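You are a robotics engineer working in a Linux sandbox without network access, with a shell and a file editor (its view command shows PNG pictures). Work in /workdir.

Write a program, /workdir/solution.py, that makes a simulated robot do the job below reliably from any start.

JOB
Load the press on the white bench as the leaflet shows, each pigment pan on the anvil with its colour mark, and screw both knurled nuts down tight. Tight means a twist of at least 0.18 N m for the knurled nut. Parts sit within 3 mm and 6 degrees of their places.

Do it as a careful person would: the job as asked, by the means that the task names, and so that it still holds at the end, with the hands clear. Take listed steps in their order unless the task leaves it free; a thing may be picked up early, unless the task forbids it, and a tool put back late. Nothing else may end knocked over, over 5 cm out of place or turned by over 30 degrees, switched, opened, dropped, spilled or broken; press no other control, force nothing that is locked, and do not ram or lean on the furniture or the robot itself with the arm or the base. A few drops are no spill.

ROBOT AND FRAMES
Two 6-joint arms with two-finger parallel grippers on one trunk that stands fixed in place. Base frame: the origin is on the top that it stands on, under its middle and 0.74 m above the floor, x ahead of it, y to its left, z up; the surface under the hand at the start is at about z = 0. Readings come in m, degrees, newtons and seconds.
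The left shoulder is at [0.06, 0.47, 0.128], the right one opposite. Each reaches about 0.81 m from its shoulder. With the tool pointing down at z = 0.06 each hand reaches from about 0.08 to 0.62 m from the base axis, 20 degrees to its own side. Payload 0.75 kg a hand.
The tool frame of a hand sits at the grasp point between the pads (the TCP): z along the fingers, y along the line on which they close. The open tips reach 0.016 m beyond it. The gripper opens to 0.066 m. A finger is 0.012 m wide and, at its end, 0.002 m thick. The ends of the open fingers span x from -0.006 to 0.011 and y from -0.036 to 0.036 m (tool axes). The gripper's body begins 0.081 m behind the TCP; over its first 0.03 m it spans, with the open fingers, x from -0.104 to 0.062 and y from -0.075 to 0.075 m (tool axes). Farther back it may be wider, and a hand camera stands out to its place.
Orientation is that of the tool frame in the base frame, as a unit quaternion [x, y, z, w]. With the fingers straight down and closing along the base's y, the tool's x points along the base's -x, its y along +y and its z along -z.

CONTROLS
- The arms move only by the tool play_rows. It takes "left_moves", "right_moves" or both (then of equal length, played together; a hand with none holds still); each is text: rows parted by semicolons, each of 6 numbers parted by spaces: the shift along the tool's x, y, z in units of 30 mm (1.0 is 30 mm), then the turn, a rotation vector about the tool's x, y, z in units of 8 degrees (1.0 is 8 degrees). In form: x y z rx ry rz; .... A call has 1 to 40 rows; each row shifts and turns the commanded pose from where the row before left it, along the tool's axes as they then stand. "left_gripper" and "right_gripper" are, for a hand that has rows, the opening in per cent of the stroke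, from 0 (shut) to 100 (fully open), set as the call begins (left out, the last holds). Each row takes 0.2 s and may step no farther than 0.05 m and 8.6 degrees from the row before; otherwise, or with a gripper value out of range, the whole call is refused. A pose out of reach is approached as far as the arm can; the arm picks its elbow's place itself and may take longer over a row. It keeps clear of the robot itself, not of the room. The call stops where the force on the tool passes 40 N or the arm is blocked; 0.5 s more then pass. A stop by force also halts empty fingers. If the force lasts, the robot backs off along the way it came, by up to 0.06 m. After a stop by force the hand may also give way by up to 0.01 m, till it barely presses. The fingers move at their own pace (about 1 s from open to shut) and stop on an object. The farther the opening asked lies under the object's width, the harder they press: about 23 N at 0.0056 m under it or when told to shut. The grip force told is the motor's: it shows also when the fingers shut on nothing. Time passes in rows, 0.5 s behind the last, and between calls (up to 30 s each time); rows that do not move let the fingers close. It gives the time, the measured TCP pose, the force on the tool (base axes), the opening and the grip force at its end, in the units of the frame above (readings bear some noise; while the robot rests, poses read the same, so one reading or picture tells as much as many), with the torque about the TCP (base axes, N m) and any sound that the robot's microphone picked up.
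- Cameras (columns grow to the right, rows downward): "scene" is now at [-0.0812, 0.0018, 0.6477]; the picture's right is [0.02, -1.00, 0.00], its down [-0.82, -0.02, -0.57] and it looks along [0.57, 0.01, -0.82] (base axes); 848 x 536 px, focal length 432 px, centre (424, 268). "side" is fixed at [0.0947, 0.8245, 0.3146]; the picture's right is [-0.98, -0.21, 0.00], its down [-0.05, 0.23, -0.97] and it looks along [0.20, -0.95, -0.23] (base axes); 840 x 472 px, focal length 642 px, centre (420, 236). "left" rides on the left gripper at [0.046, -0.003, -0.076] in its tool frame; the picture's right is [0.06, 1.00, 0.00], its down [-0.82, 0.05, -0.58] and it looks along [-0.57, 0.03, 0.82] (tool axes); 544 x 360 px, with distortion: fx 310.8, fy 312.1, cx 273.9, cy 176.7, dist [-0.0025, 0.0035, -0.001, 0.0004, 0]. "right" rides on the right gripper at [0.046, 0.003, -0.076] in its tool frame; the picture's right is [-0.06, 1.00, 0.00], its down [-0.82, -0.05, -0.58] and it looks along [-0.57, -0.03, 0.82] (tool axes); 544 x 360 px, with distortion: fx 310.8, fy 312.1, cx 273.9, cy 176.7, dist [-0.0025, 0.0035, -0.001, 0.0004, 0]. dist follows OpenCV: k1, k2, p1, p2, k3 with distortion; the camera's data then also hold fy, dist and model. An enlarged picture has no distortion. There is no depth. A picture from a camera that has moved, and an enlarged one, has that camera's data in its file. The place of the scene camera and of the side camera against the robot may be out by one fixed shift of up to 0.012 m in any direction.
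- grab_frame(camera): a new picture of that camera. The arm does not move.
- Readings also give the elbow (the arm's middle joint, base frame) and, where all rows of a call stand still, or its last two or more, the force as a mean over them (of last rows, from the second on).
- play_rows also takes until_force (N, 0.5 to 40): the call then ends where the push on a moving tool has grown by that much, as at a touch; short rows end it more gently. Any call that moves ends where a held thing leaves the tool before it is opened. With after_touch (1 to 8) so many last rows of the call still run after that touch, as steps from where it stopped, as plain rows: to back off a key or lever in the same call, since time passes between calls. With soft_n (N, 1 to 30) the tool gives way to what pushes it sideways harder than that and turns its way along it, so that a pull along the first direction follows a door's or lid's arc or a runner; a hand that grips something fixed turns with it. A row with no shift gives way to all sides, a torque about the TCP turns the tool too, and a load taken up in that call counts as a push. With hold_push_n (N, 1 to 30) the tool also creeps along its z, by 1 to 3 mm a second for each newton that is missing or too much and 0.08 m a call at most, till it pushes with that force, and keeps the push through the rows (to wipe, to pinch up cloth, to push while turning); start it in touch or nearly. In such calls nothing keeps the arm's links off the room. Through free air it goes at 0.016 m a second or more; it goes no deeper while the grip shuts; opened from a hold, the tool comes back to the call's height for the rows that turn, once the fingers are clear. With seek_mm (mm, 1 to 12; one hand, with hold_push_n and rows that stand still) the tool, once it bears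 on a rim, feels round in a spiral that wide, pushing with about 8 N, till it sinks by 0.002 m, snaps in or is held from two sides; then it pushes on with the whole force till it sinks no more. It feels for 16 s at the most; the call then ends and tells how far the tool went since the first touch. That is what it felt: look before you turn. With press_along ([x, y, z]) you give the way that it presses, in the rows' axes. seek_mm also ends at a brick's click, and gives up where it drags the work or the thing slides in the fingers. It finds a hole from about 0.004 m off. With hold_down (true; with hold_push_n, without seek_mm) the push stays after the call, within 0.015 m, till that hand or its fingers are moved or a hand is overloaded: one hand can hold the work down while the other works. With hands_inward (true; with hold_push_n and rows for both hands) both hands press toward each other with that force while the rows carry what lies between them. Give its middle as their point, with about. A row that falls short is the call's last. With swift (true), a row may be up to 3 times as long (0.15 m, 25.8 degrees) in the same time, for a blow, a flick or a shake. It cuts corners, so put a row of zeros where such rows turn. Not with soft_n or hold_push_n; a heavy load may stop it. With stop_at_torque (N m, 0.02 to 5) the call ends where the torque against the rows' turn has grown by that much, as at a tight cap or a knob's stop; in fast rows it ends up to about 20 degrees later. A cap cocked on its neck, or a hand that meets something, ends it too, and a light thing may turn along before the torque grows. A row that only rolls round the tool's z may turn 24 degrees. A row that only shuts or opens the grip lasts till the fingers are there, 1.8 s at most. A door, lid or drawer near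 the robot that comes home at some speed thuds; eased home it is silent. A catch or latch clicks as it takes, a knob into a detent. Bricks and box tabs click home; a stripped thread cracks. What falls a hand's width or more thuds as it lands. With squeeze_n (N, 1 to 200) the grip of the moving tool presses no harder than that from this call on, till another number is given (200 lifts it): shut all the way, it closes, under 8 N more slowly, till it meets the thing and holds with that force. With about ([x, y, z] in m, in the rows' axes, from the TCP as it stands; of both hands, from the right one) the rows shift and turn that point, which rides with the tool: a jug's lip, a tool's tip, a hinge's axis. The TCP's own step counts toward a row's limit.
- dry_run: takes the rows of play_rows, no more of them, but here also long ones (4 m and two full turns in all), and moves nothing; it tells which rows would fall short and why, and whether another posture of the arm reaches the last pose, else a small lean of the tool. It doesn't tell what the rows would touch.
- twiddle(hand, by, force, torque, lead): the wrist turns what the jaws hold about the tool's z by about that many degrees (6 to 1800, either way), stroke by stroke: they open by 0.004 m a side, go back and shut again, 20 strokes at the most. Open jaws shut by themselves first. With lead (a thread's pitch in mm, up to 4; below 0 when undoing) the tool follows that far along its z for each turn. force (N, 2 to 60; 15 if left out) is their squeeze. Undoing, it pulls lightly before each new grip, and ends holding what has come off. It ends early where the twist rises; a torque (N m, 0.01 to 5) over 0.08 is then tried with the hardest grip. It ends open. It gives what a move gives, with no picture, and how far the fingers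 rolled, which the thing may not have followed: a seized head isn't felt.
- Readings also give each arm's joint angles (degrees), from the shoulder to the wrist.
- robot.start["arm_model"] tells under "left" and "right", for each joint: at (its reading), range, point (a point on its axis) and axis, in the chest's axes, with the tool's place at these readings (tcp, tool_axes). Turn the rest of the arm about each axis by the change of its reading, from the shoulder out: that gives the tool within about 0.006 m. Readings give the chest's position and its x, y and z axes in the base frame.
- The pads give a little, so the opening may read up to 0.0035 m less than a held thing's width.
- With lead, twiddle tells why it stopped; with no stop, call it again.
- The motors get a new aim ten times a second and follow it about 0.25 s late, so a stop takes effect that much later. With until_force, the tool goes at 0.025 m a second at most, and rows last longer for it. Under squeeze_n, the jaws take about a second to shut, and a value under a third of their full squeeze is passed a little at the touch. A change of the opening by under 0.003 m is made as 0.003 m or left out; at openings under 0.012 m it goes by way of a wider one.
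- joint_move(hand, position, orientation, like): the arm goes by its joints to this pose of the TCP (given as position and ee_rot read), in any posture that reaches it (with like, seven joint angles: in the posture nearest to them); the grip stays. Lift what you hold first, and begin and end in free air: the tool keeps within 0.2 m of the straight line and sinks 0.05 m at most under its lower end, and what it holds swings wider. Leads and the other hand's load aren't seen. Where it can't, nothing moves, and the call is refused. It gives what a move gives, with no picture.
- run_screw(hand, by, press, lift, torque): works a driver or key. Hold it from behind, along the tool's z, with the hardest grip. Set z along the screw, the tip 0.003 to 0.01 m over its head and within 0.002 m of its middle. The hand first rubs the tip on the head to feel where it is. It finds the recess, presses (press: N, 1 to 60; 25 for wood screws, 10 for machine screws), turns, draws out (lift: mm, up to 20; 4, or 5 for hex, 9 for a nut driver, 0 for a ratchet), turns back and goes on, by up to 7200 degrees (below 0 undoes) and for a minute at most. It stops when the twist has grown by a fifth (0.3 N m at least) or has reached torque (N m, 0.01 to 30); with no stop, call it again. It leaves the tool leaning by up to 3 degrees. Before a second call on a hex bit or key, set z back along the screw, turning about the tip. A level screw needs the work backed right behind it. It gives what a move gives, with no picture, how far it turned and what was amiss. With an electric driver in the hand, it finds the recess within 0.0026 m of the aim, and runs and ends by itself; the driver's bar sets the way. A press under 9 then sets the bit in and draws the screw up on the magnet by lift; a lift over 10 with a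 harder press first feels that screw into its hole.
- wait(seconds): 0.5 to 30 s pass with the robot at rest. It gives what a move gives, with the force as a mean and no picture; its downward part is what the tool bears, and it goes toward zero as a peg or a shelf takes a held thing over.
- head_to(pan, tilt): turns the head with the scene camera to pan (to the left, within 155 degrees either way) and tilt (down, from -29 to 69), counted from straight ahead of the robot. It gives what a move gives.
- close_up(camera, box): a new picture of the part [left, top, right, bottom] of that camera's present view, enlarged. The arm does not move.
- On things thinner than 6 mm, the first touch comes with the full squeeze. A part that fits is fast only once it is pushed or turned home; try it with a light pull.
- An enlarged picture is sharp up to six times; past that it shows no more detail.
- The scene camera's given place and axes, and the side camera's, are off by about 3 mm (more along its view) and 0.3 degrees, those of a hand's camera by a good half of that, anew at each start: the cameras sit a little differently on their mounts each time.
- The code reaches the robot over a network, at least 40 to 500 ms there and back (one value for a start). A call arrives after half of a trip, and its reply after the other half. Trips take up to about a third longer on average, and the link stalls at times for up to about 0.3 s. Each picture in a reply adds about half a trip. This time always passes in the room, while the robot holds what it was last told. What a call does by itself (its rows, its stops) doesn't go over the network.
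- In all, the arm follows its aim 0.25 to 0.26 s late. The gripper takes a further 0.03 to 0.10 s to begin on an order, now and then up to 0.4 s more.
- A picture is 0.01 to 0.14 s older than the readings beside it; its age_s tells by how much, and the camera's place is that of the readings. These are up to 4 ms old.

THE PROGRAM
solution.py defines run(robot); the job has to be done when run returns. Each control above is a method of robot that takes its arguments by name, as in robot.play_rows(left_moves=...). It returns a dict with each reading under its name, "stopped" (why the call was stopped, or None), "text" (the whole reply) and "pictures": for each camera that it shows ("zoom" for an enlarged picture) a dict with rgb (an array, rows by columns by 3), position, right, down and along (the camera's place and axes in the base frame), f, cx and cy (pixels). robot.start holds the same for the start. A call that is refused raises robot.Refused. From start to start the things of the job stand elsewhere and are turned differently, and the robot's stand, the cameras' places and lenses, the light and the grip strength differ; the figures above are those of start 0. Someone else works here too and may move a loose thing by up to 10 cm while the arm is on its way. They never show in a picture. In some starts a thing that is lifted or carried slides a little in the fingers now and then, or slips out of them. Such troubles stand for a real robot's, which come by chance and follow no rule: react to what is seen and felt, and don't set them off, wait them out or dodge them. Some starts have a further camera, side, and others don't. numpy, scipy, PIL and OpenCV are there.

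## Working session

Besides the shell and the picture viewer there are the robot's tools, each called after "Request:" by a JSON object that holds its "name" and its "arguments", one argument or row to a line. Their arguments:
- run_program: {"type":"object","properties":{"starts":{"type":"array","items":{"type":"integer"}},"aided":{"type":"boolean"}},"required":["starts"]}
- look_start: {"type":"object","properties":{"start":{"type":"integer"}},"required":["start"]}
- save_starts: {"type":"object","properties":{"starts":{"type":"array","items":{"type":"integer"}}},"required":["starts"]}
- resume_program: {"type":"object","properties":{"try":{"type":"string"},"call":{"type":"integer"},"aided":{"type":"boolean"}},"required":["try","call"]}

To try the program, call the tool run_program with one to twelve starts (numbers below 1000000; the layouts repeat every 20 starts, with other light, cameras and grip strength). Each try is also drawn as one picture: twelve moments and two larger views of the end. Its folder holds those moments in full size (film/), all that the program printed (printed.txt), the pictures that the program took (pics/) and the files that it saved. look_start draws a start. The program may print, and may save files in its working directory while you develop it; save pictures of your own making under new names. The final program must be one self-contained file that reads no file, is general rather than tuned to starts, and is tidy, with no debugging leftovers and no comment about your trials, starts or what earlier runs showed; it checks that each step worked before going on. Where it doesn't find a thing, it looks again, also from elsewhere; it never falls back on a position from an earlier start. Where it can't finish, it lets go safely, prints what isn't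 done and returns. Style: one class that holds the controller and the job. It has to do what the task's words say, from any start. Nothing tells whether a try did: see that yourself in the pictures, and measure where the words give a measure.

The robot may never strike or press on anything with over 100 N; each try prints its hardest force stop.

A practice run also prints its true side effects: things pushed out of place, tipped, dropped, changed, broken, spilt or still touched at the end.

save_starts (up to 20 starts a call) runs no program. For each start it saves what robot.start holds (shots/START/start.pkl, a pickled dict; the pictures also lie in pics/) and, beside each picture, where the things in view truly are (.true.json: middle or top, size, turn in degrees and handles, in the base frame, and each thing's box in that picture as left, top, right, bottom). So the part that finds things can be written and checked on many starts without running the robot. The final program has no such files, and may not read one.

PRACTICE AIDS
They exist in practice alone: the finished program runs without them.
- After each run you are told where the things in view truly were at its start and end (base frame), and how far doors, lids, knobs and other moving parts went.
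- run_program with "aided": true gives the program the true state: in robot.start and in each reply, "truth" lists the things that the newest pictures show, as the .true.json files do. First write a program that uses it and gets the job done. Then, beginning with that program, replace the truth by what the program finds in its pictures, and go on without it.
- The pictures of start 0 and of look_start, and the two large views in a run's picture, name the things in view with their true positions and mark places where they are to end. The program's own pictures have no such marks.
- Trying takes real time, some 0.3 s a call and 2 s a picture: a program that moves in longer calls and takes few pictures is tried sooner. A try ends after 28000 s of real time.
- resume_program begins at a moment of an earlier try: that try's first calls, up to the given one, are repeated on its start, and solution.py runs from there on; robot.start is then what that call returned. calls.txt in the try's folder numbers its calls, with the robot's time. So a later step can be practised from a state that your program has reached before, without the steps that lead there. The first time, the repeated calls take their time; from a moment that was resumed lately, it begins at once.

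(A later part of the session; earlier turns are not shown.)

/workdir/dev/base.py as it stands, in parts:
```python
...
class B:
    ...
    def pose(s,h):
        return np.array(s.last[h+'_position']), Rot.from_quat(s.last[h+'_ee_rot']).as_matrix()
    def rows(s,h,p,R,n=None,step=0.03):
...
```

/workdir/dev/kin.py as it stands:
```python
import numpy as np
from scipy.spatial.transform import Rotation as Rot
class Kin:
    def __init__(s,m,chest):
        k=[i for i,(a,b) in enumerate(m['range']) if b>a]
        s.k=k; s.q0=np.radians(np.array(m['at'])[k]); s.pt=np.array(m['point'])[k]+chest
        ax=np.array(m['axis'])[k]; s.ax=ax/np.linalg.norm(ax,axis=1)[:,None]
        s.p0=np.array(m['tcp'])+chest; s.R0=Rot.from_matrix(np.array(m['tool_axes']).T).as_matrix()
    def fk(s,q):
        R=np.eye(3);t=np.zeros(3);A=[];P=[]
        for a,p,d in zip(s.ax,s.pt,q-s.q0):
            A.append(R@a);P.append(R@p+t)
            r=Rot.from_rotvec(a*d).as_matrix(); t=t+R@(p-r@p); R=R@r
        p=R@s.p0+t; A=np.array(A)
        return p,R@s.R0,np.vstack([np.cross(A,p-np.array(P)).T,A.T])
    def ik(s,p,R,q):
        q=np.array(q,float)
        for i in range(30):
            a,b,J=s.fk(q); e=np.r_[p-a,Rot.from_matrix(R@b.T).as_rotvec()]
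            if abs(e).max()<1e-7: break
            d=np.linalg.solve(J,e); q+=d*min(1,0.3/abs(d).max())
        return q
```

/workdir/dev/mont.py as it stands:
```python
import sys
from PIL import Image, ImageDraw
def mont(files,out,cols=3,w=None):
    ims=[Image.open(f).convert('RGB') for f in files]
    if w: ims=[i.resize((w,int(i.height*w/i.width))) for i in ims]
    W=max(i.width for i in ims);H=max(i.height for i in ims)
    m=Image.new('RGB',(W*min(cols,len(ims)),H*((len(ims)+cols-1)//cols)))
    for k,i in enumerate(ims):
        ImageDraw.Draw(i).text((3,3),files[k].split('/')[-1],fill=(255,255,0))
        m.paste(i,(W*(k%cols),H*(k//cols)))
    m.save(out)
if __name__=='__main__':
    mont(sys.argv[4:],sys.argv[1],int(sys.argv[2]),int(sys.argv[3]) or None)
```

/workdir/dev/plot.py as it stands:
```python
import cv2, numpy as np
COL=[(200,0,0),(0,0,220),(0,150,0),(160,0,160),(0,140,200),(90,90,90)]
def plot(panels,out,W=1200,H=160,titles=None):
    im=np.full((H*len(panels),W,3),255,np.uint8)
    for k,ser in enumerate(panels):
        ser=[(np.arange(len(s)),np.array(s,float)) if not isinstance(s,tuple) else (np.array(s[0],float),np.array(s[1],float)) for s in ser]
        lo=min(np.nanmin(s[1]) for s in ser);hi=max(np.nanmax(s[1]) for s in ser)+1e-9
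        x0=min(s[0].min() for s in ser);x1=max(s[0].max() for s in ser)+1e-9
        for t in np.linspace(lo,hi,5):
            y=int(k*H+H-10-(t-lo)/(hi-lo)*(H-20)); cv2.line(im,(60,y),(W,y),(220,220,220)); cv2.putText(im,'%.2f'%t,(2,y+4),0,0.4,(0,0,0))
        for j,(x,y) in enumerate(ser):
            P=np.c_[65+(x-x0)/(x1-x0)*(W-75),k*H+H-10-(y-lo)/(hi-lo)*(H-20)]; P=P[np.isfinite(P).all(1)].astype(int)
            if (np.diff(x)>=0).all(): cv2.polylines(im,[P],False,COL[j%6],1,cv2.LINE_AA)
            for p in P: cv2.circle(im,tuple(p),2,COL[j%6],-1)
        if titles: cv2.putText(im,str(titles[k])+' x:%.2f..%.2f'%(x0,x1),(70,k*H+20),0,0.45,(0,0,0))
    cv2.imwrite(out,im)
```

View /tmp/a.png

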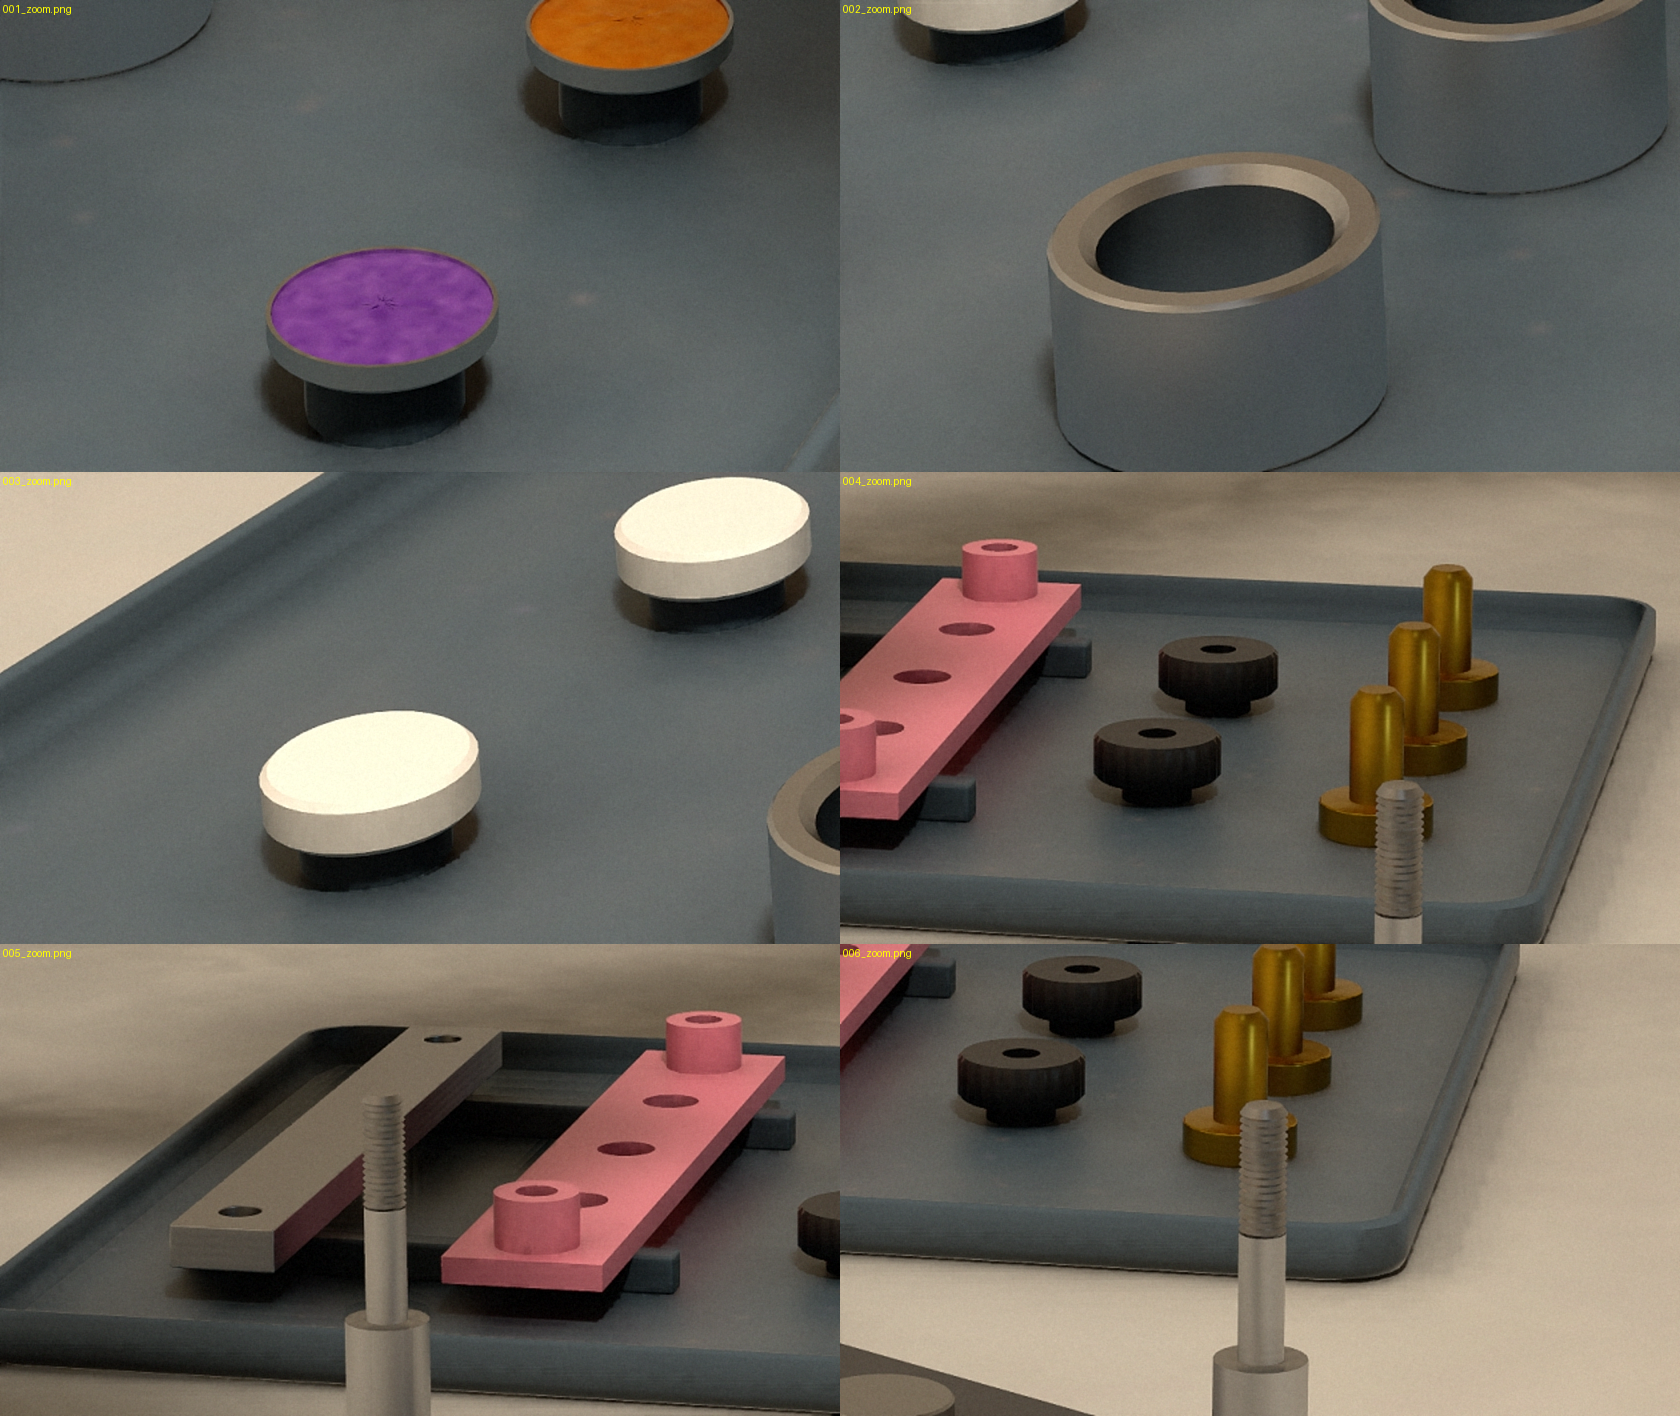

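View /tmp/b.png

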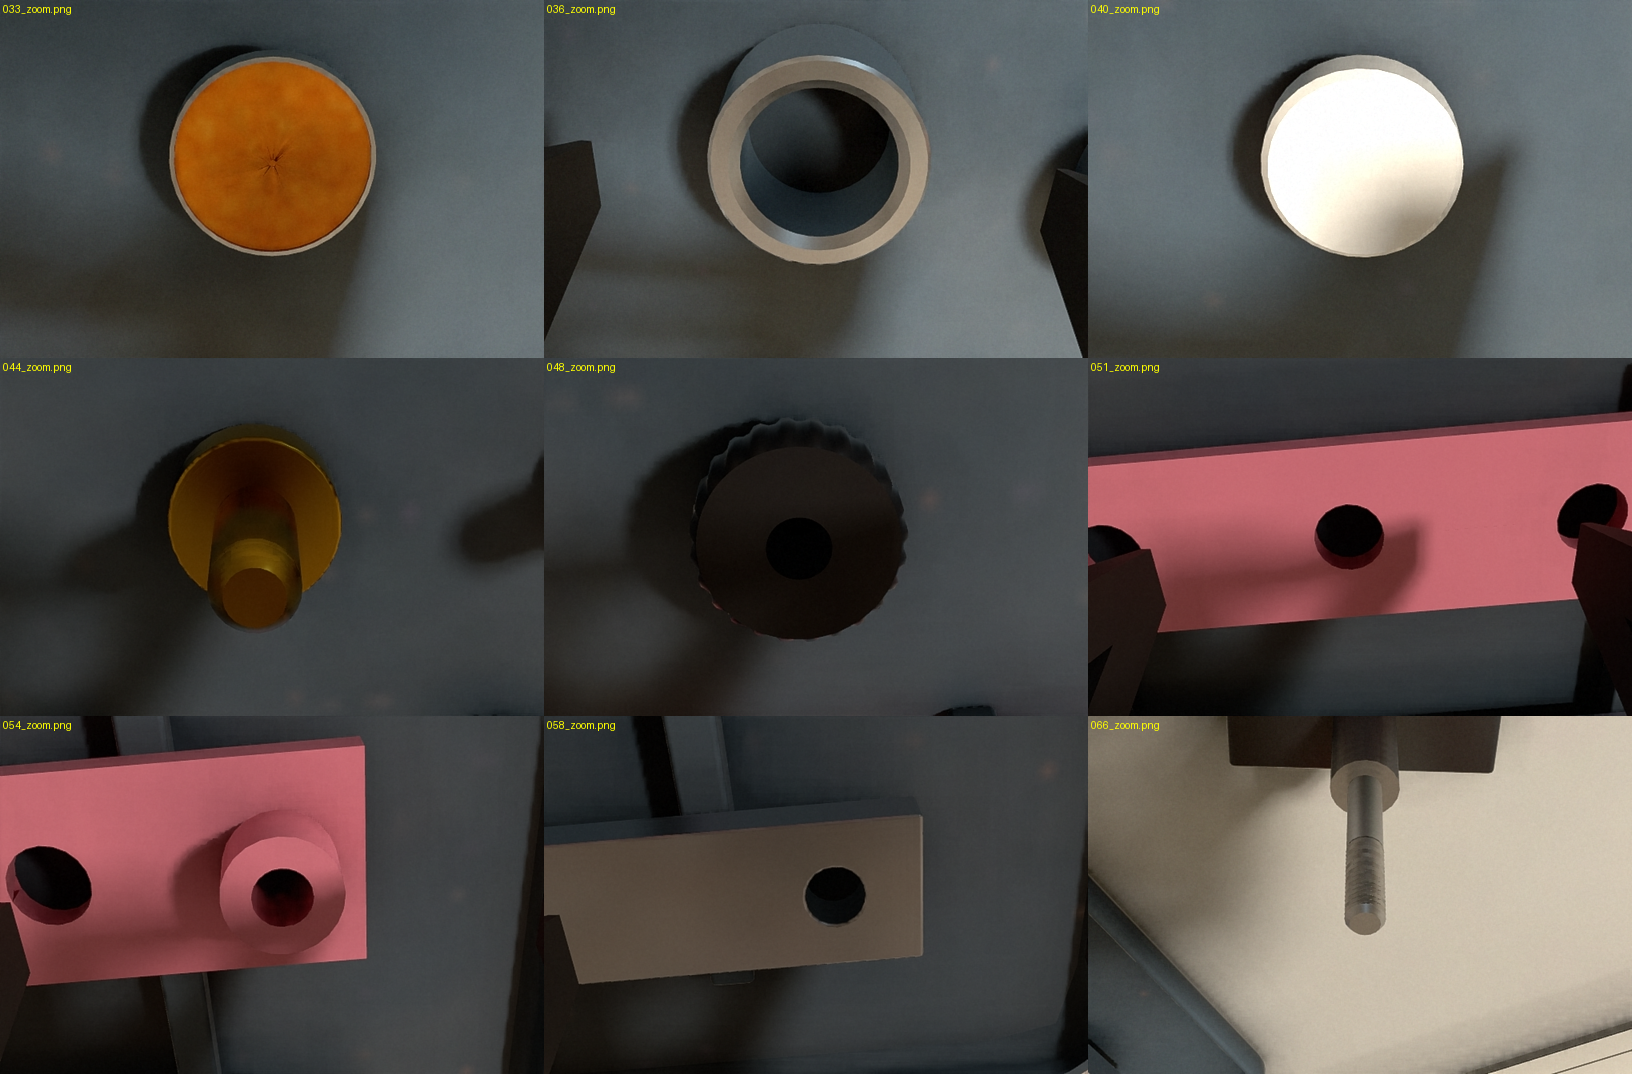

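```bash
cd /workdir
cat > dev/vis0.py <<'E'
import numpy as np, cv2, json
from scipy.spatial.transform import Rotation as Rot
from scipy.optimize import least_squares
from PIL import Image
np.set_printoptions(precision=2, suppress=True, linewidth=200)
def load(f):
    d=json.load(open(f+'.json')); d['rgb']=np.array(Image.open(f+'.png').convert('RGB')); return d
def T(R=np.eye(3),p=(0,0,0)):
    t=np.eye(4); t[:3,:3]=R; t[:3,3]=p; return t
def pose(x,y,z,yaw): return T(Rot.from_euler('z',yaw,degrees=True).as_matrix(),(x,y,z))
def ex(v): return T(Rot.from_rotvec(v[3:]).as_matrix(),v[:3])
def ap(t,P): return P@t[:3,:3].T+t[:3,3]
inv=np.linalg.inv
class View:
    def __init__(s,d):
        s.rgb=d['rgb']; s.T=T(Rot.from_matrix(np.array([d['right'],d['down'],d['along']]).T).as_matrix(),np.array(d['position'])*1000)
        s.f=np.array([d['f'],d.get('fy',d['f'])]); s.c=np.array([d['cx'],d['cy']])-0.5; s.dist=np.array(d.get('dist',[0]*5))
        s.img=cv2.GaussianBlur(np.sqrt(s.rgb.astype(np.float32)*255+200),(0,0),0.7)
    def proj(s,P):
        x=P[...,:2]/P[...,2:]; k1,k2,p1,p2,k3=s.dist; r=(x**2).sum(-1,keepdims=True); a,b=x[...,:1],x[...,1:]
        x=x*(1+k1*r+k2*r*r)+np.concatenate([2*p1*a*b+p2*(r+2*a*a),p1*(r+2*b*b)+2*p2*a*b],-1)
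        return x*s.f+s.c
    def ray(s,u):
        return np.r_[(np.array(u,float)-s.c)/s.f,1]
def ring(x,y,z,r,n=48):
    a=(np.arange(n)+.5)*2*np.pi/n; c,s=np.cos(a),np.sin(a)
    return np.c_[x+r*c,y+r*s,z+0*a],np.c_[-s,c,0*a]
def line(a,b,n=16):
    a=np.array(a,float);b=np.array(b,float); t=np.linspace(.08,.92,n)[:,None]
    return a+t*(b-a),np.tile((b-a)/np.linalg.norm(b-a),(n,1))
def rect(x,y,z,hx,hy,n=10):
    c=[(x-hx,y-hy,z),(x+hx,y-hy,z),(x+hx,y+hy,z),(x-hx,y+hy,z)]
    return [line(c[i],c[(i+1)%4],n) for i in range(4)]
def wall(x,y,z0,z1,r,eye,n=10):
    d=eye[:2]-(x,y); a=np.arctan2(d[1],d[0]); b=np.arccos(min(1,r/np.linalg.norm(d)))
    return [line((x+r*np.cos(a+s*b),y+r*np.sin(a+s*b),z0),(x+r*np.cos(a+s*b),y+r*np.sin(a+s*b),z1),n) for s in (1,-1)]
def span(P,eye,lo,hi,ax):
    d=eye[ax]-P[:,ax]; d=np.where(abs(d)<1e-9,1e-9,d); a=(lo-P[:,ax])/d; b=(hi-P[:,ax])/d
    return np.minimum(a,b),np.maximum(a,b)
def cspan(P,eye,x,y,r):
    o=P[:,:2]-(x,y); d=eye[:2]-P[:,:2]; a=(d*d).sum(1)+1e-9; b=(o*d).sum(1); D=b*b-a*((o*o).sum(1)-r*r); q=np.sqrt(np.maximum(D,0))
    return np.where(D>0,(-b-q)/a,9),np.where(D>0,(-b+q)/a,-9)
def hidden(P,eye,solids,m=.25):
    out=np.zeros(len(P),bool)
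    for x,y,z0,z1,size,holes in solids:
        sp=[span(P,eye,z0+m,z1-m,2)]+([cspan(P,eye,x,y,size-m)] if np.isscalar(size) else [span(P,eye,x-size[0]+m,x+size[0]-m,0),span(P,eye,y-size[1]+m,y+size[1]-m,1)])
        a=np.maximum(np.max([s[0] for s in sp],0),0); b=np.minimum(np.min([s[1] for s in sp],0),1); h=b>a
        for hx,r in holes:
            c,d=cspan(P,eye,hx,y,r+m); h&=~((c<=a)&(d>=b))
        out|=h
    return out
def search(v,u,n,rng,sig):
    s=np.arange(-rng,rng+.01,.5); t=np.c_[-n[:,1],n[:,0]]; pr=0
    for k in (-1.5,0,1.5):
        g=(u[:,None]+s[None,:,None]*n[:,None]+k*t[:,None]).astype(np.float32)
        pr=pr+cv2.remap(v.img,g[...,0],g[...,1],cv2.INTER_LINEAR,borderMode=cv2.BORDER_REPLICATE)/3
    G=np.linalg.norm(pr[:,2:]-pr[:,:-2],axis=2); s=s[1:-1]
    pk=np.zeros_like(G,bool); pk[:,1:-1]=(G[:,1:-1]>=G[:,2:])&(G[:,1:-1]>G[:,:-2])
    sc=np.where(pk,np.sqrt(G)*np.exp(-.5*(s/sig)**2)*(G>4),0); i=np.clip(sc.argmax(1),1,len(s)-2); r=np.arange(len(u))
    a,b,c=G[r,i-1],G[r,i],G[r,i+1]; off=s[i]+.5*np.clip(.5*(a-c)/np.minimum(a-2*b+c,-1e-6),-1,1)
    return off,np.where(sc.max(1)>0,b,0)
def bundle(model,par,free,items,sigs=(12,8,5,3,2,1.5,1.2),fix_rot=0):
    """items: [view,T cam<-body,mask fn or None]; model(par,eye)->(edges,solids)"""
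    par=dict(par)
    def pts(par,t):
        e,so=model(par,inv(t)[:3,3]); return np.vstack([a for a,b in e]),np.vstack([b for a,b in e]),so
    for it,sig in enumerate(sigs):
        obs=[]
        for v,t,mk in items:
            P,D,so=pts(par,t); Pc=ap(t,P); u=v.proj(Pc); d=v.proj(ap(t,P+.1*D))-u; d/=np.linalg.norm(d,axis=1)[:,None]+1e-9; n=np.c_[-d[:,1],d[:,0]]
            ok=~hidden(P,inv(t)[:3,3],so)&(Pc[:,2]>10)&(u>3).all(1)&(u<np.array(v.rgb.shape[1::-1])-4).all(1)
            if mk is not None: ok&=mk(u)
            i=np.where(ok)[0]; off,g=search(v,u[i],n[i],3*sig,sig); k=g>0
            obs.append((i[k],u[i[k]]+off[k,None]*n[i[k]],n[i[k]],np.sqrt(np.minimum(g[k],20)/20)))
        fr=free if it>=2 else []
        def res(x):
            p=dict(par); p.update({k:par[k]+x[j] for j,k in enumerate(fr)}); out=[x[:len(fr)]*.05]
            for j,((v,t,mk),(i,u,n,w)) in enumerate(zip(items,obs)):
                y=x[len(fr)+6*j:][:6]; tt=t@ex(y*[1,1,1,.01,.01,.01]); P=pts(p,tt)[0][i]
                out+=[((v.proj(ap(tt,P))-u)*n).sum(1)*w,y*[.01,.01,.01,.05+fix_rot,.05+fix_rot,.05]]
            return np.concatenate(out)
        r=least_squares(res,np.zeros(len(fr)+6*len(items)),loss='cauchy',f_scale=sig/3,max_nfev=12)
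        par.update({k:par[k]+r.x[j] for j,k in enumerate(fr)})
        for j,itm in enumerate(items): itm[1]=itm[1]@ex(r.x[len(fr)+6*j:][:6]*[1,1,1,.01,.01,.01])
    print({k:round(float(par[k]),2) for k in free},'med',np.median(abs(r.fun)))
    return par
def draw(v,t,model,par,sc=1):
    im=cv2.resize(v.rgb,None,fx=sc,fy=sc,interpolation=cv2.INTER_CUBIC); e,so=model(par,inv(t)[:3,3]); P=np.vstack([a for a,b in e]); P=P[~hidden(P,inv(t)[:3,3],so)]
    for u in (v.proj(ap(t,P))+.5)*sc-.5:
        if abs(u).max()<9999: cv2.circle(im,(int(u[0]*16),int(u[1]*16)),12,(0,255,255),-1,cv2.LINE_AA,4)
    return im
def shift_to(v,t,P,u):
    c=ap(t,np.array(P,float)); r=v.ray(u); r*=np.linalg.norm(c)/np.linalg.norm(r)
    a=np.cross(c,r); a*=np.arcsin(np.linalg.norm(a)/(c@c))/np.linalg.norm(a)
    return T(Rot.from_rotvec(a).as_matrix())@t
def tile(ims,cols,out):
    H=max(i.shape[0] for i in ims);W=max(i.shape[1] for i in ims); m=np.zeros((H*((len(ims)+cols-1)//cols),W*cols,3),np.uint8)
    for k,i in enumerate(ims): m[H*(k//cols):H*(k//cols)+i.shape[0],W*(k%cols):W*(k%cols)+i.shape[1]]=i
    Image.fromarray(m).save(out)
E
cat > dev/g1.py <<'E'
from vis0 import *
def press(p,eye):
    e=rect(0,0,p['zb'],p['L'],p['W'],24); so=[(0,0,0,p['zb'],(p['L'],p['W']),[])]
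    for k in (-1,0,1):
        x=k*p['ax']; e+=[ring(x,p['y0'],p['za'],p['ra'])]+wall(x,p['y0'],p['zb'],p['za'],p['ra2'],eye,4)+rect(x,p['my'],p['zb'],p['mx'],p['mw'],6); so+=[(x,p['y0'],p['zb'],p['za'],p['ra'],[])]
    for k in (-1,1):
        x=k*p['px']; e+=[ring(x,p['y0'],p['zs'],p['rs'],32),ring(x,p['y0'],92,p['rt'],20)]+wall(x,p['y0'],p['zb'],p['zs'],p['rs'],eye)+wall(x,p['y0'],p['zs'],68,p['rr'],eye)+[ring(x,p['y0'],p['zt'],p['rr'],12)]
        so+=[(x,p['y0'],p['zb'],p['zs'],p['rs'],[]),(x,p['y0'],p['zs'],91,p['rr'],[])]
    return e,so
par=dict(zb=12,L=105,W=36,ax=46,y0=0,za=20,ra=13,ra2=13,my=-27,mx=14,mw=5,px=84,zs=46,rs=8,rr=4,rt=2.8,zt=70)
def pnp(v,P,u):
    ok,r,t=cv2.solvePnP(np.array(P,float),np.array(u,float),np.array([[v.f[0],0,v.c[0]],[0,v.f[1],v.c[1]],[0,0,1]]),None,flags=cv2.SOLVEPNP_SQPNP)
    return T(cv2.Rodrigues(r)[0],t.ravel())
if __name__=='__main__':
    R='../runs/'
    pts=lambda p:dict(g=(-p['ax'],0,p['za']),p=(0,0,p['za']),o=(p['ax'],0,p['za']),mg=(-p['ax'],p['my'],p['zb']),mp=(0,p['my'],p['zb']),mo=(p['ax'],p['my'],p['zb']),tg=(-p['px'],0,92),to=(p['px'],0,92),sg=(-p['px'],0,p['zs']),so=(p['px'],0,p['zs']),c1=(-105,-36,p['zb']),c2=(105,-36,p['zb']),c3=(105,36,p['zb']),c4=(-105,36,p['zb']))
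    O=[('002_start0/pics/007_zoom',dict(g=(471,188),p=(420,265),o=(366,346),mg=(417,171),mp=(365,246),tg=(523,35),to=(321,336),c1=(460,84),c2=(228,421),c3=(372,499),c4=(591,146))),
       ('003_start0/pics/006_zoom',dict(g=(260,181),p=(385,217),o=(518,256),mg=(189,233),mp=(314,271),mo=(449,313),to=(632,28),so=(632,194),sg=(166,68),c1=(33,199),c2=(600,378),c3=(769,301),c4=(210,142))),
       ('003_start0/pics/016_left',dict(g=(266,155),p=(268,69),mg=(314,149),mp=(324,66),tg=(265,304),sg=(264,237),c1=(314,219),c4=(213,219))),
       ('003_start0/pics/108_left',dict(g=(178,58),p=(275,62),o=(371,66),mp=(273,109),sg=(73,73),so=(471,87)))]
    V=[View(load(R+f)) for f,_ in O]; Ts=[pnp(v,[pts(par)[k] for k in o],list(o.values())) for v,(_,o) in zip(V,O)]
    fr=['zb','ax','za','my','px','zs']
    def res(x):
        p=dict(par);p.update(zip(fr,x)); return np.concatenate([(v.proj(ap(t@ex(x[6+6*j:][:6]),np.array([pts(p)[k] for k in o])))-list(o.values())).ravel() for j,(v,t,(_,o)) in enumerate(zip(V,Ts,O))])
    r=least_squares(res,np.r_[[par[k] for k in fr],np.zeros(24)]); par.update(zip(fr,r.x)); print(r.x[:6],abs(r.fun).max())
    items=[[v,t@ex(r.x[6+6*j:][:6]),None] for j,(v,t) in enumerate(zip(V,Ts))]
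    par=bundle(press,par,[k for k in par if k!='L'],items,sigs=(4,4,4,3,3,2,2,1.5,1.2))
    tile([draw(v,t,press,par,1 if v.rgb.shape[1]>600 else 1.5) for v,t,_ in items],2,'/tmp/a.png')
    for v,t,_ in items:
        w=v.T@t; print(w[:3,3],Rot.from_matrix(w[:3,:3]).as_euler('xyz',degrees=True))
E
cd dev; time python3 g1.py
```

```text
[ 12.83  48.37  21.47 -28.44  86.36  47.59] 2.138970255858908
{'zb': 12.91, 'W': 35.72, 'ax': 48.47, 'y0': 0.1, 'za': 20.58, 'ra': 13.14, 'ra2': 13.03, 'my': -28.4, 'mx': 14.26, 'mw': 5.31, 'px': 86.82, 'zs': 47.38, 'rs': 8.06, 'rr': 3.95, 'rt': 3.03, 'zt': 69.72} med 0.18241355089989642
[300.72 -32.21 -13.  ] [  0.03  -0.11 150.33]
[301.46 -37.9   -8.87] [ -0.23   0.13 150.93]
[294.08 -34.81   2.45] [  0.87  -0.14 152.11]
[294.21 -34.57   2.84] [  0.92  -0.54 152.12]
real	0m10.574s
user	0m17.020s
sys	0m0.124s
```

View /tmp/a.png

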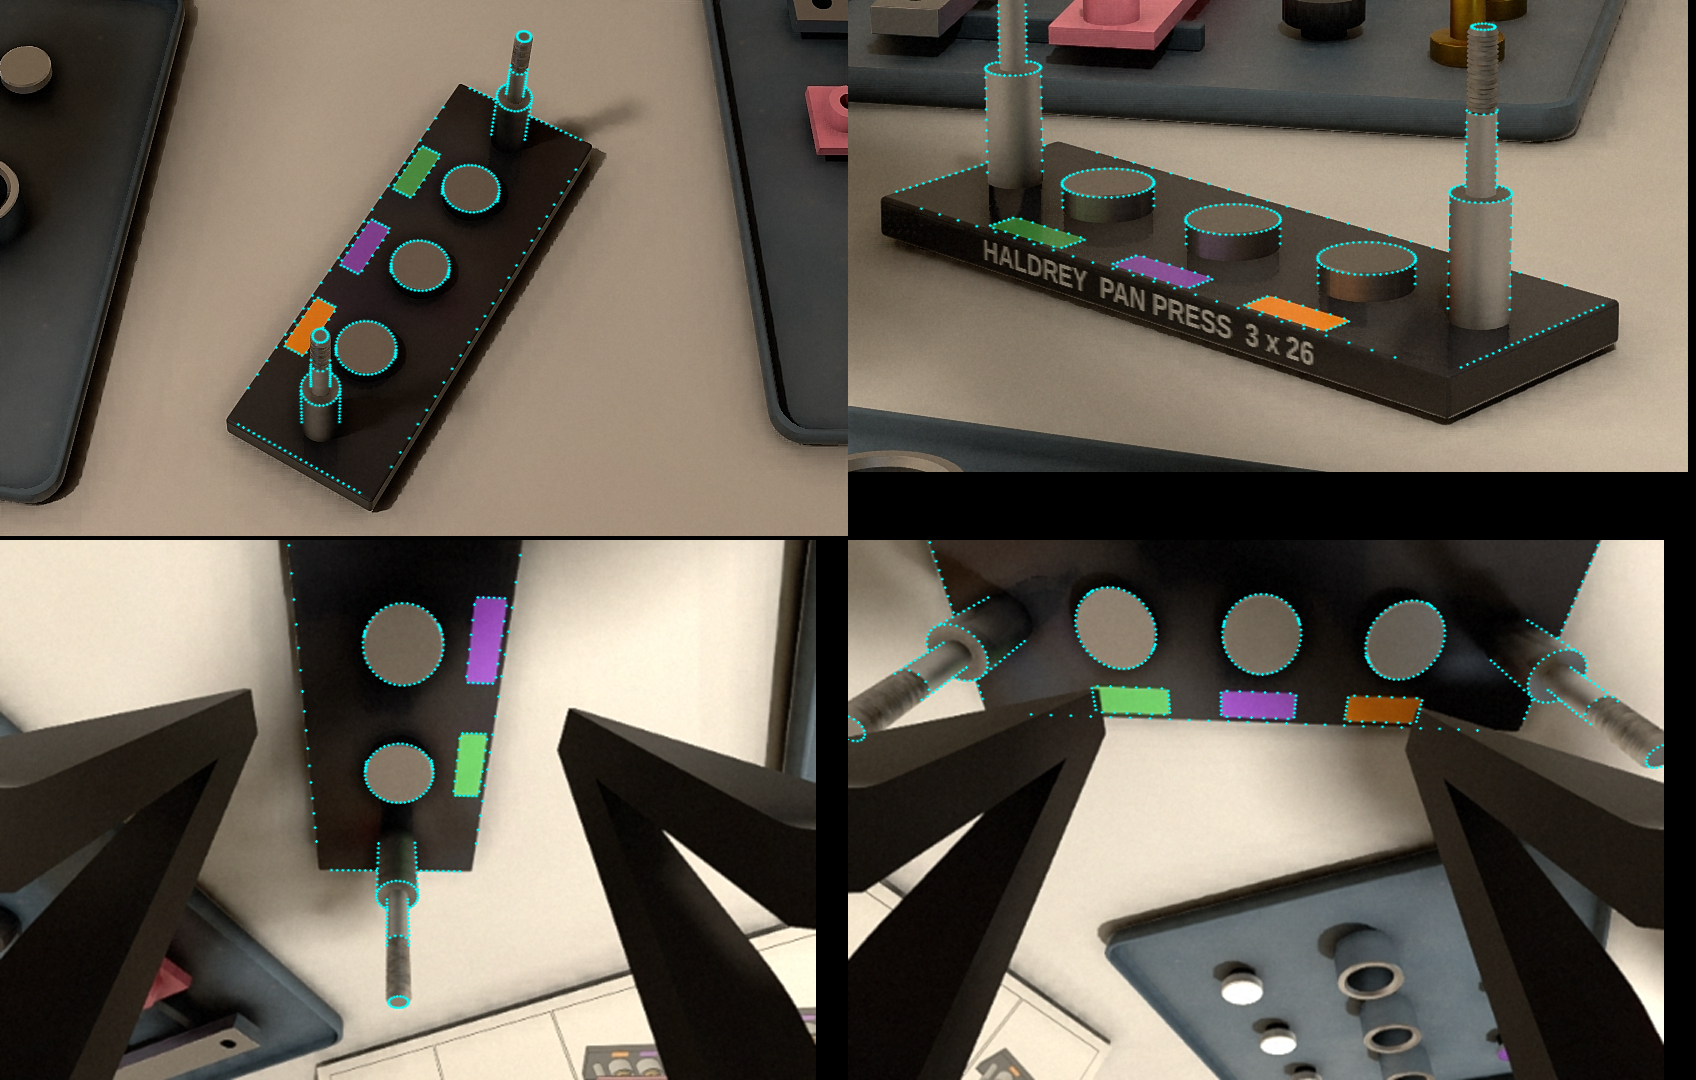

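```bash
cd /workdir/dev; cat > g2.py <<'E'
from vis0 import *
R='../runs/004_start0/pics/'
def pan(p,eye): return [ring(0,0,p['h'],p['r']),ring(0,0,0,p['r']),ring(0,0,p['h'],p['ri'])]+wall(0,0,0,p['h'],p['r'],eye,4),[(0,0,0,p['h'],p['r'],[])]
def collar(p,eye): return [ring(0,0,p['h'],p['rt']),ring(0,0,p['zo'],p['r']),ring(0,0,p['zl'],p['r']),ring(0,0,p['h'],p['rc']),ring(0,0,p['zc'],p['ri']),ring(0,0,p['zi'],p['ri'])]+wall(0,0,0,p['h'],p['r'],eye,8),[(0,0,p['zi'],p['zc'],p['r'],[(0,p['ri'])])]
def tile_(p,eye): return [ring(0,0,p['h'],p['rt']),ring(0,0,p['zo'],p['r']),ring(0,0,p['zl'],p['r'])]+wall(0,0,1,6,p['r'],eye,4),[(0,0,0,p['zo'],p['r'],[])]
def plunger(p,eye): return [ring(0,0,p['zh'],p['r']),ring(0,0,p['zl'],p['r']),ring(0,0,p['h'],p['rt'],24),ring(0,0,p['zc'],p['rs'],24)]+wall(0,0,9,30,p['rs'],eye,10)+wall(0,0,1,6,p['r'],eye,4),[(0,0,0,p['zh'],p['r'],[]),(0,0,0,p['zc'],p['rs'],[])]
def nut(p,eye): return [ring(0,0,p['h'],p['rt']),ring(0,0,p['h'],p['ri'],24),ring(0,0,p['zl'],p['r']),ring(0,0,0,p['rh'])]+wall(0,0,6,13,p['r'],eye,4)+wall(0,0,0,4,p['rh'],eye,4),[(0,0,p['zl'],p['h']-1,p['r'],[]),(0,0,0,p['zl'],p['rh'],[])]
def plate(p,eye):
    e=rect(0,0,p['t'],100,p['W'],40)+rect(0,0,0,100,p['W'],40); so=[(0,0,0,p['t'],(100,p['W']),[(k*p['ax'],p['rh']) for k in (-1,0,1)])]
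    for k in (-1,0,1): e+=[ring(k*p['ax'],0,p['t'],p['rh'],24)]
    for k in (-1,1): x=k*p['px']; e+=[ring(x,0,p['h'],p['rb'],24),ring(x,0,p['h'],p['ri'],24)]+wall(x,0,p['t'],p['h'],p['rb'],eye,4); so+=[(x,0,p['t'],p['h'],p['rb'],[])]
    return e,so
def bar(p,eye):
    e=rect(0,0,p['t'],100,p['W'],40)+rect(0,0,0,100,p['W'],40); so=[(0,0,0,p['t'],(100,p['W']),[])]
    for k in (-1,1): x=k*p['px']; e+=[ring(x,0,p['t'],p['ri'],24)]
    return e,so
def item(f,w,P,u):
    v=View(load(R+f)); return [v,shift_to(v,inv(v.T)@w,P,u),None]
ims=[]
def do(m,par,fixed,its,**k):
    print(m.__name__); par=bundle(m,par,[k for k in par if k not in fixed],its,**k)
    for v,t,_ in its:
        w=v.T@t; print('   ',w[:3,3],Rot.from_matrix(w[:3,:3]).as_euler('xyz',degrees=True)); im=draw(v,t,m,par); ims.append(cv2.resize(im,(544,int(im.shape[0]*544/im.shape[1])),interpolation=cv2.INTER_AREA))
S=dict(sigs=(6,6,4,4,3,3,2,2,1.5,1.2),fix_rot=.3)
do(pan,dict(h=4,r=13,ri=12.4),['r'],[item('001_zoom',pose(265,320,13,0),(0,0,4),(382,307)),item('033_zoom',pose(257,248,15,0),(0,0,4),(273,156))],**S)
do(collar,dict(h=22,rt=18.3,zo=21.3,r=19,zl=.5,rc=15.6,zc=20,ri=13.6,zi=2),['r','h'],[item('002_zoom',pose(345,310,4,0),(0,0,22),(374,230)),item('036_zoom',pose(336,238,6,0),(0,0,22),(275,160))],**S)
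do(tile_,dict(h=7,rt=11.8,zo=6.3,r=12.5,zl=.7),['r','h'],[item('003_zoom',pose(424,300,10,0),(0,0,7),(369,288)),item('040_zoom',pose(415,229,12,0),(0,0,7),(276,162))],**S)
do(plunger,dict(h=33,zh=7.5,r=12.5,zl=.7,rt=3.7,zc=31,rs=5.5),['r','h'],[item('004_zoom',pose(270,-265,4,0),(0,0,33),(537,219)),item('044_zoom',pose(272,-325,4,0),(0,0,33),(254,240))],**S)
do(nut,dict(h=15,rt=13,ri=4.2,zl=5,r=14.3,rh=8),['h'],[item('004_zoom',pose(324,-284,4,0),(0,0,15),(317,260)),item('048_zoom',pose(324,-284,4,0),(0,0,15),(255,190))],**S)
S=dict(sigs=(12,8,6,6,4,4,3,3,2,2,1.5,1.2),fix_rot=.1)
do(plate,dict(t=6,W=18,ax=48,px=86,rh=6.5,h=18,rb=9,ri=4.5),[],[item('005_zoom',pose(389,-322,13,-89),(-86,0,18),(536,247)),item('054_zoom',pose(389,-322,13,-92),(-86,0,18),(283,181)),item('../../002_start0/pics/009_zoom',pose(389,-322,4,-89),(0,0,6),(396,203))],**S)
do(bar,dict(t=10,W=12,px=86,ri=4.5),[],[item('005_zoom',pose(457,-321,13,-89),(-86,0,10),(240,267)),item('058_zoom',pose(457,-321,13,-92),(-86,0,10),(291,179)),item('../../002_start0/pics/009_zoom',pose(457,-321,4,-89),(86,0,10),(522,103))],**S)
tile(ims,4,'/tmp/a.png')
E
time python3 g2.py; cd ../runs/004_start0/pics; python3 ../../../dev/mont.py /tmp/b.png 3 0 011_left.png 012_zoom.png 013_zoom.png 020_left.png 021_zoom.png 022_zoom.png 024_left.png 025_zoom.png 027_zoom.png
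```

```text
pan
{'h': 3.0, 'ri': 12.42} med 0.20491694462435717
    [267.63 328.15   8.21] [  0.1   -0.12 -18.07]
    [254.04 247.65  15.23] [  1.8   -3.38 -10.99]
collar
{'rt': 18.4, 'zo': 21.37, 'zl': 0.49, 'rc': 15.45, 'zc': 20.16, 'ri': 13.61, 'zi': 1.78} med 0.09883745647352356
    [347.09 318.17  -1.25] [ 0.02 -0.14  7.01]
    [334.06 238.15   5.13] [-0.63  0.35 -0.24]
tile_
{'rt': 12.51, 'zo': 7.0, 'zl': 1.8} med 0.1912124108270553
    [420.73 317.29   9.47] [-0.76 -0.73 -2.21]
    [412.54 228.92  12.18] [-0.66  0.54 12.66]
plunger
{'zh': 7.68, 'zl': 0.48, 'rt': 3.96, 'zc': 30.32, 'rs': 5.95} med 0.1903181093892135
    [ 271.27 -251.76   -0.76] [ -0.07  -1.08 -58.69]
    [ 271.93 -327.93    7.1 ] [-0.88  1.18 40.95]
nut
{'rt': 13.46, 'ri': 4.32, 'zl': 5.56, 'r': 14.03, 'rh': 7.66} med 0.25395802539980594
    [ 320.05 -249.34    5.03] [  0.24   0.   -84.75]
    [ 324.01 -286.81    6.86] [-2.11  0.52 -8.51]
plate
{'t': 6.08, 'W': 18.04, 'ax': 47.94, 'px': 85.87, 'rh': 6.78, 'h': 18.09, 'rb': 9.47, 'ri': 4.62} med 0.10543253035392434
    [ 389.79 -311.88    7.46] [  0.2    0.06 -88.75]
    [ 388.33 -324.8    17.18] [ -0.38  -1.61 -89.22]
    [ 385.72 -319.59    6.34] [ -0.     0.11 -89.11]
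bar
{'t': 9.29, 'W': 12.02, 'px': 85.91, 'ri': 4.79} med 0.12612604985080403
    [ 458.59 -308.65    7.16] [  0.39   0.77 -87.97]
    [ 455.99 -323.07   16.71] [ -0.53  -1.59 -89.33]
    [ 453.61 -318.55    6.48] [ -0.51   0.22 -89.02]
real	0m10.181s
user	0m13.559s
sys	0m0.064s
```

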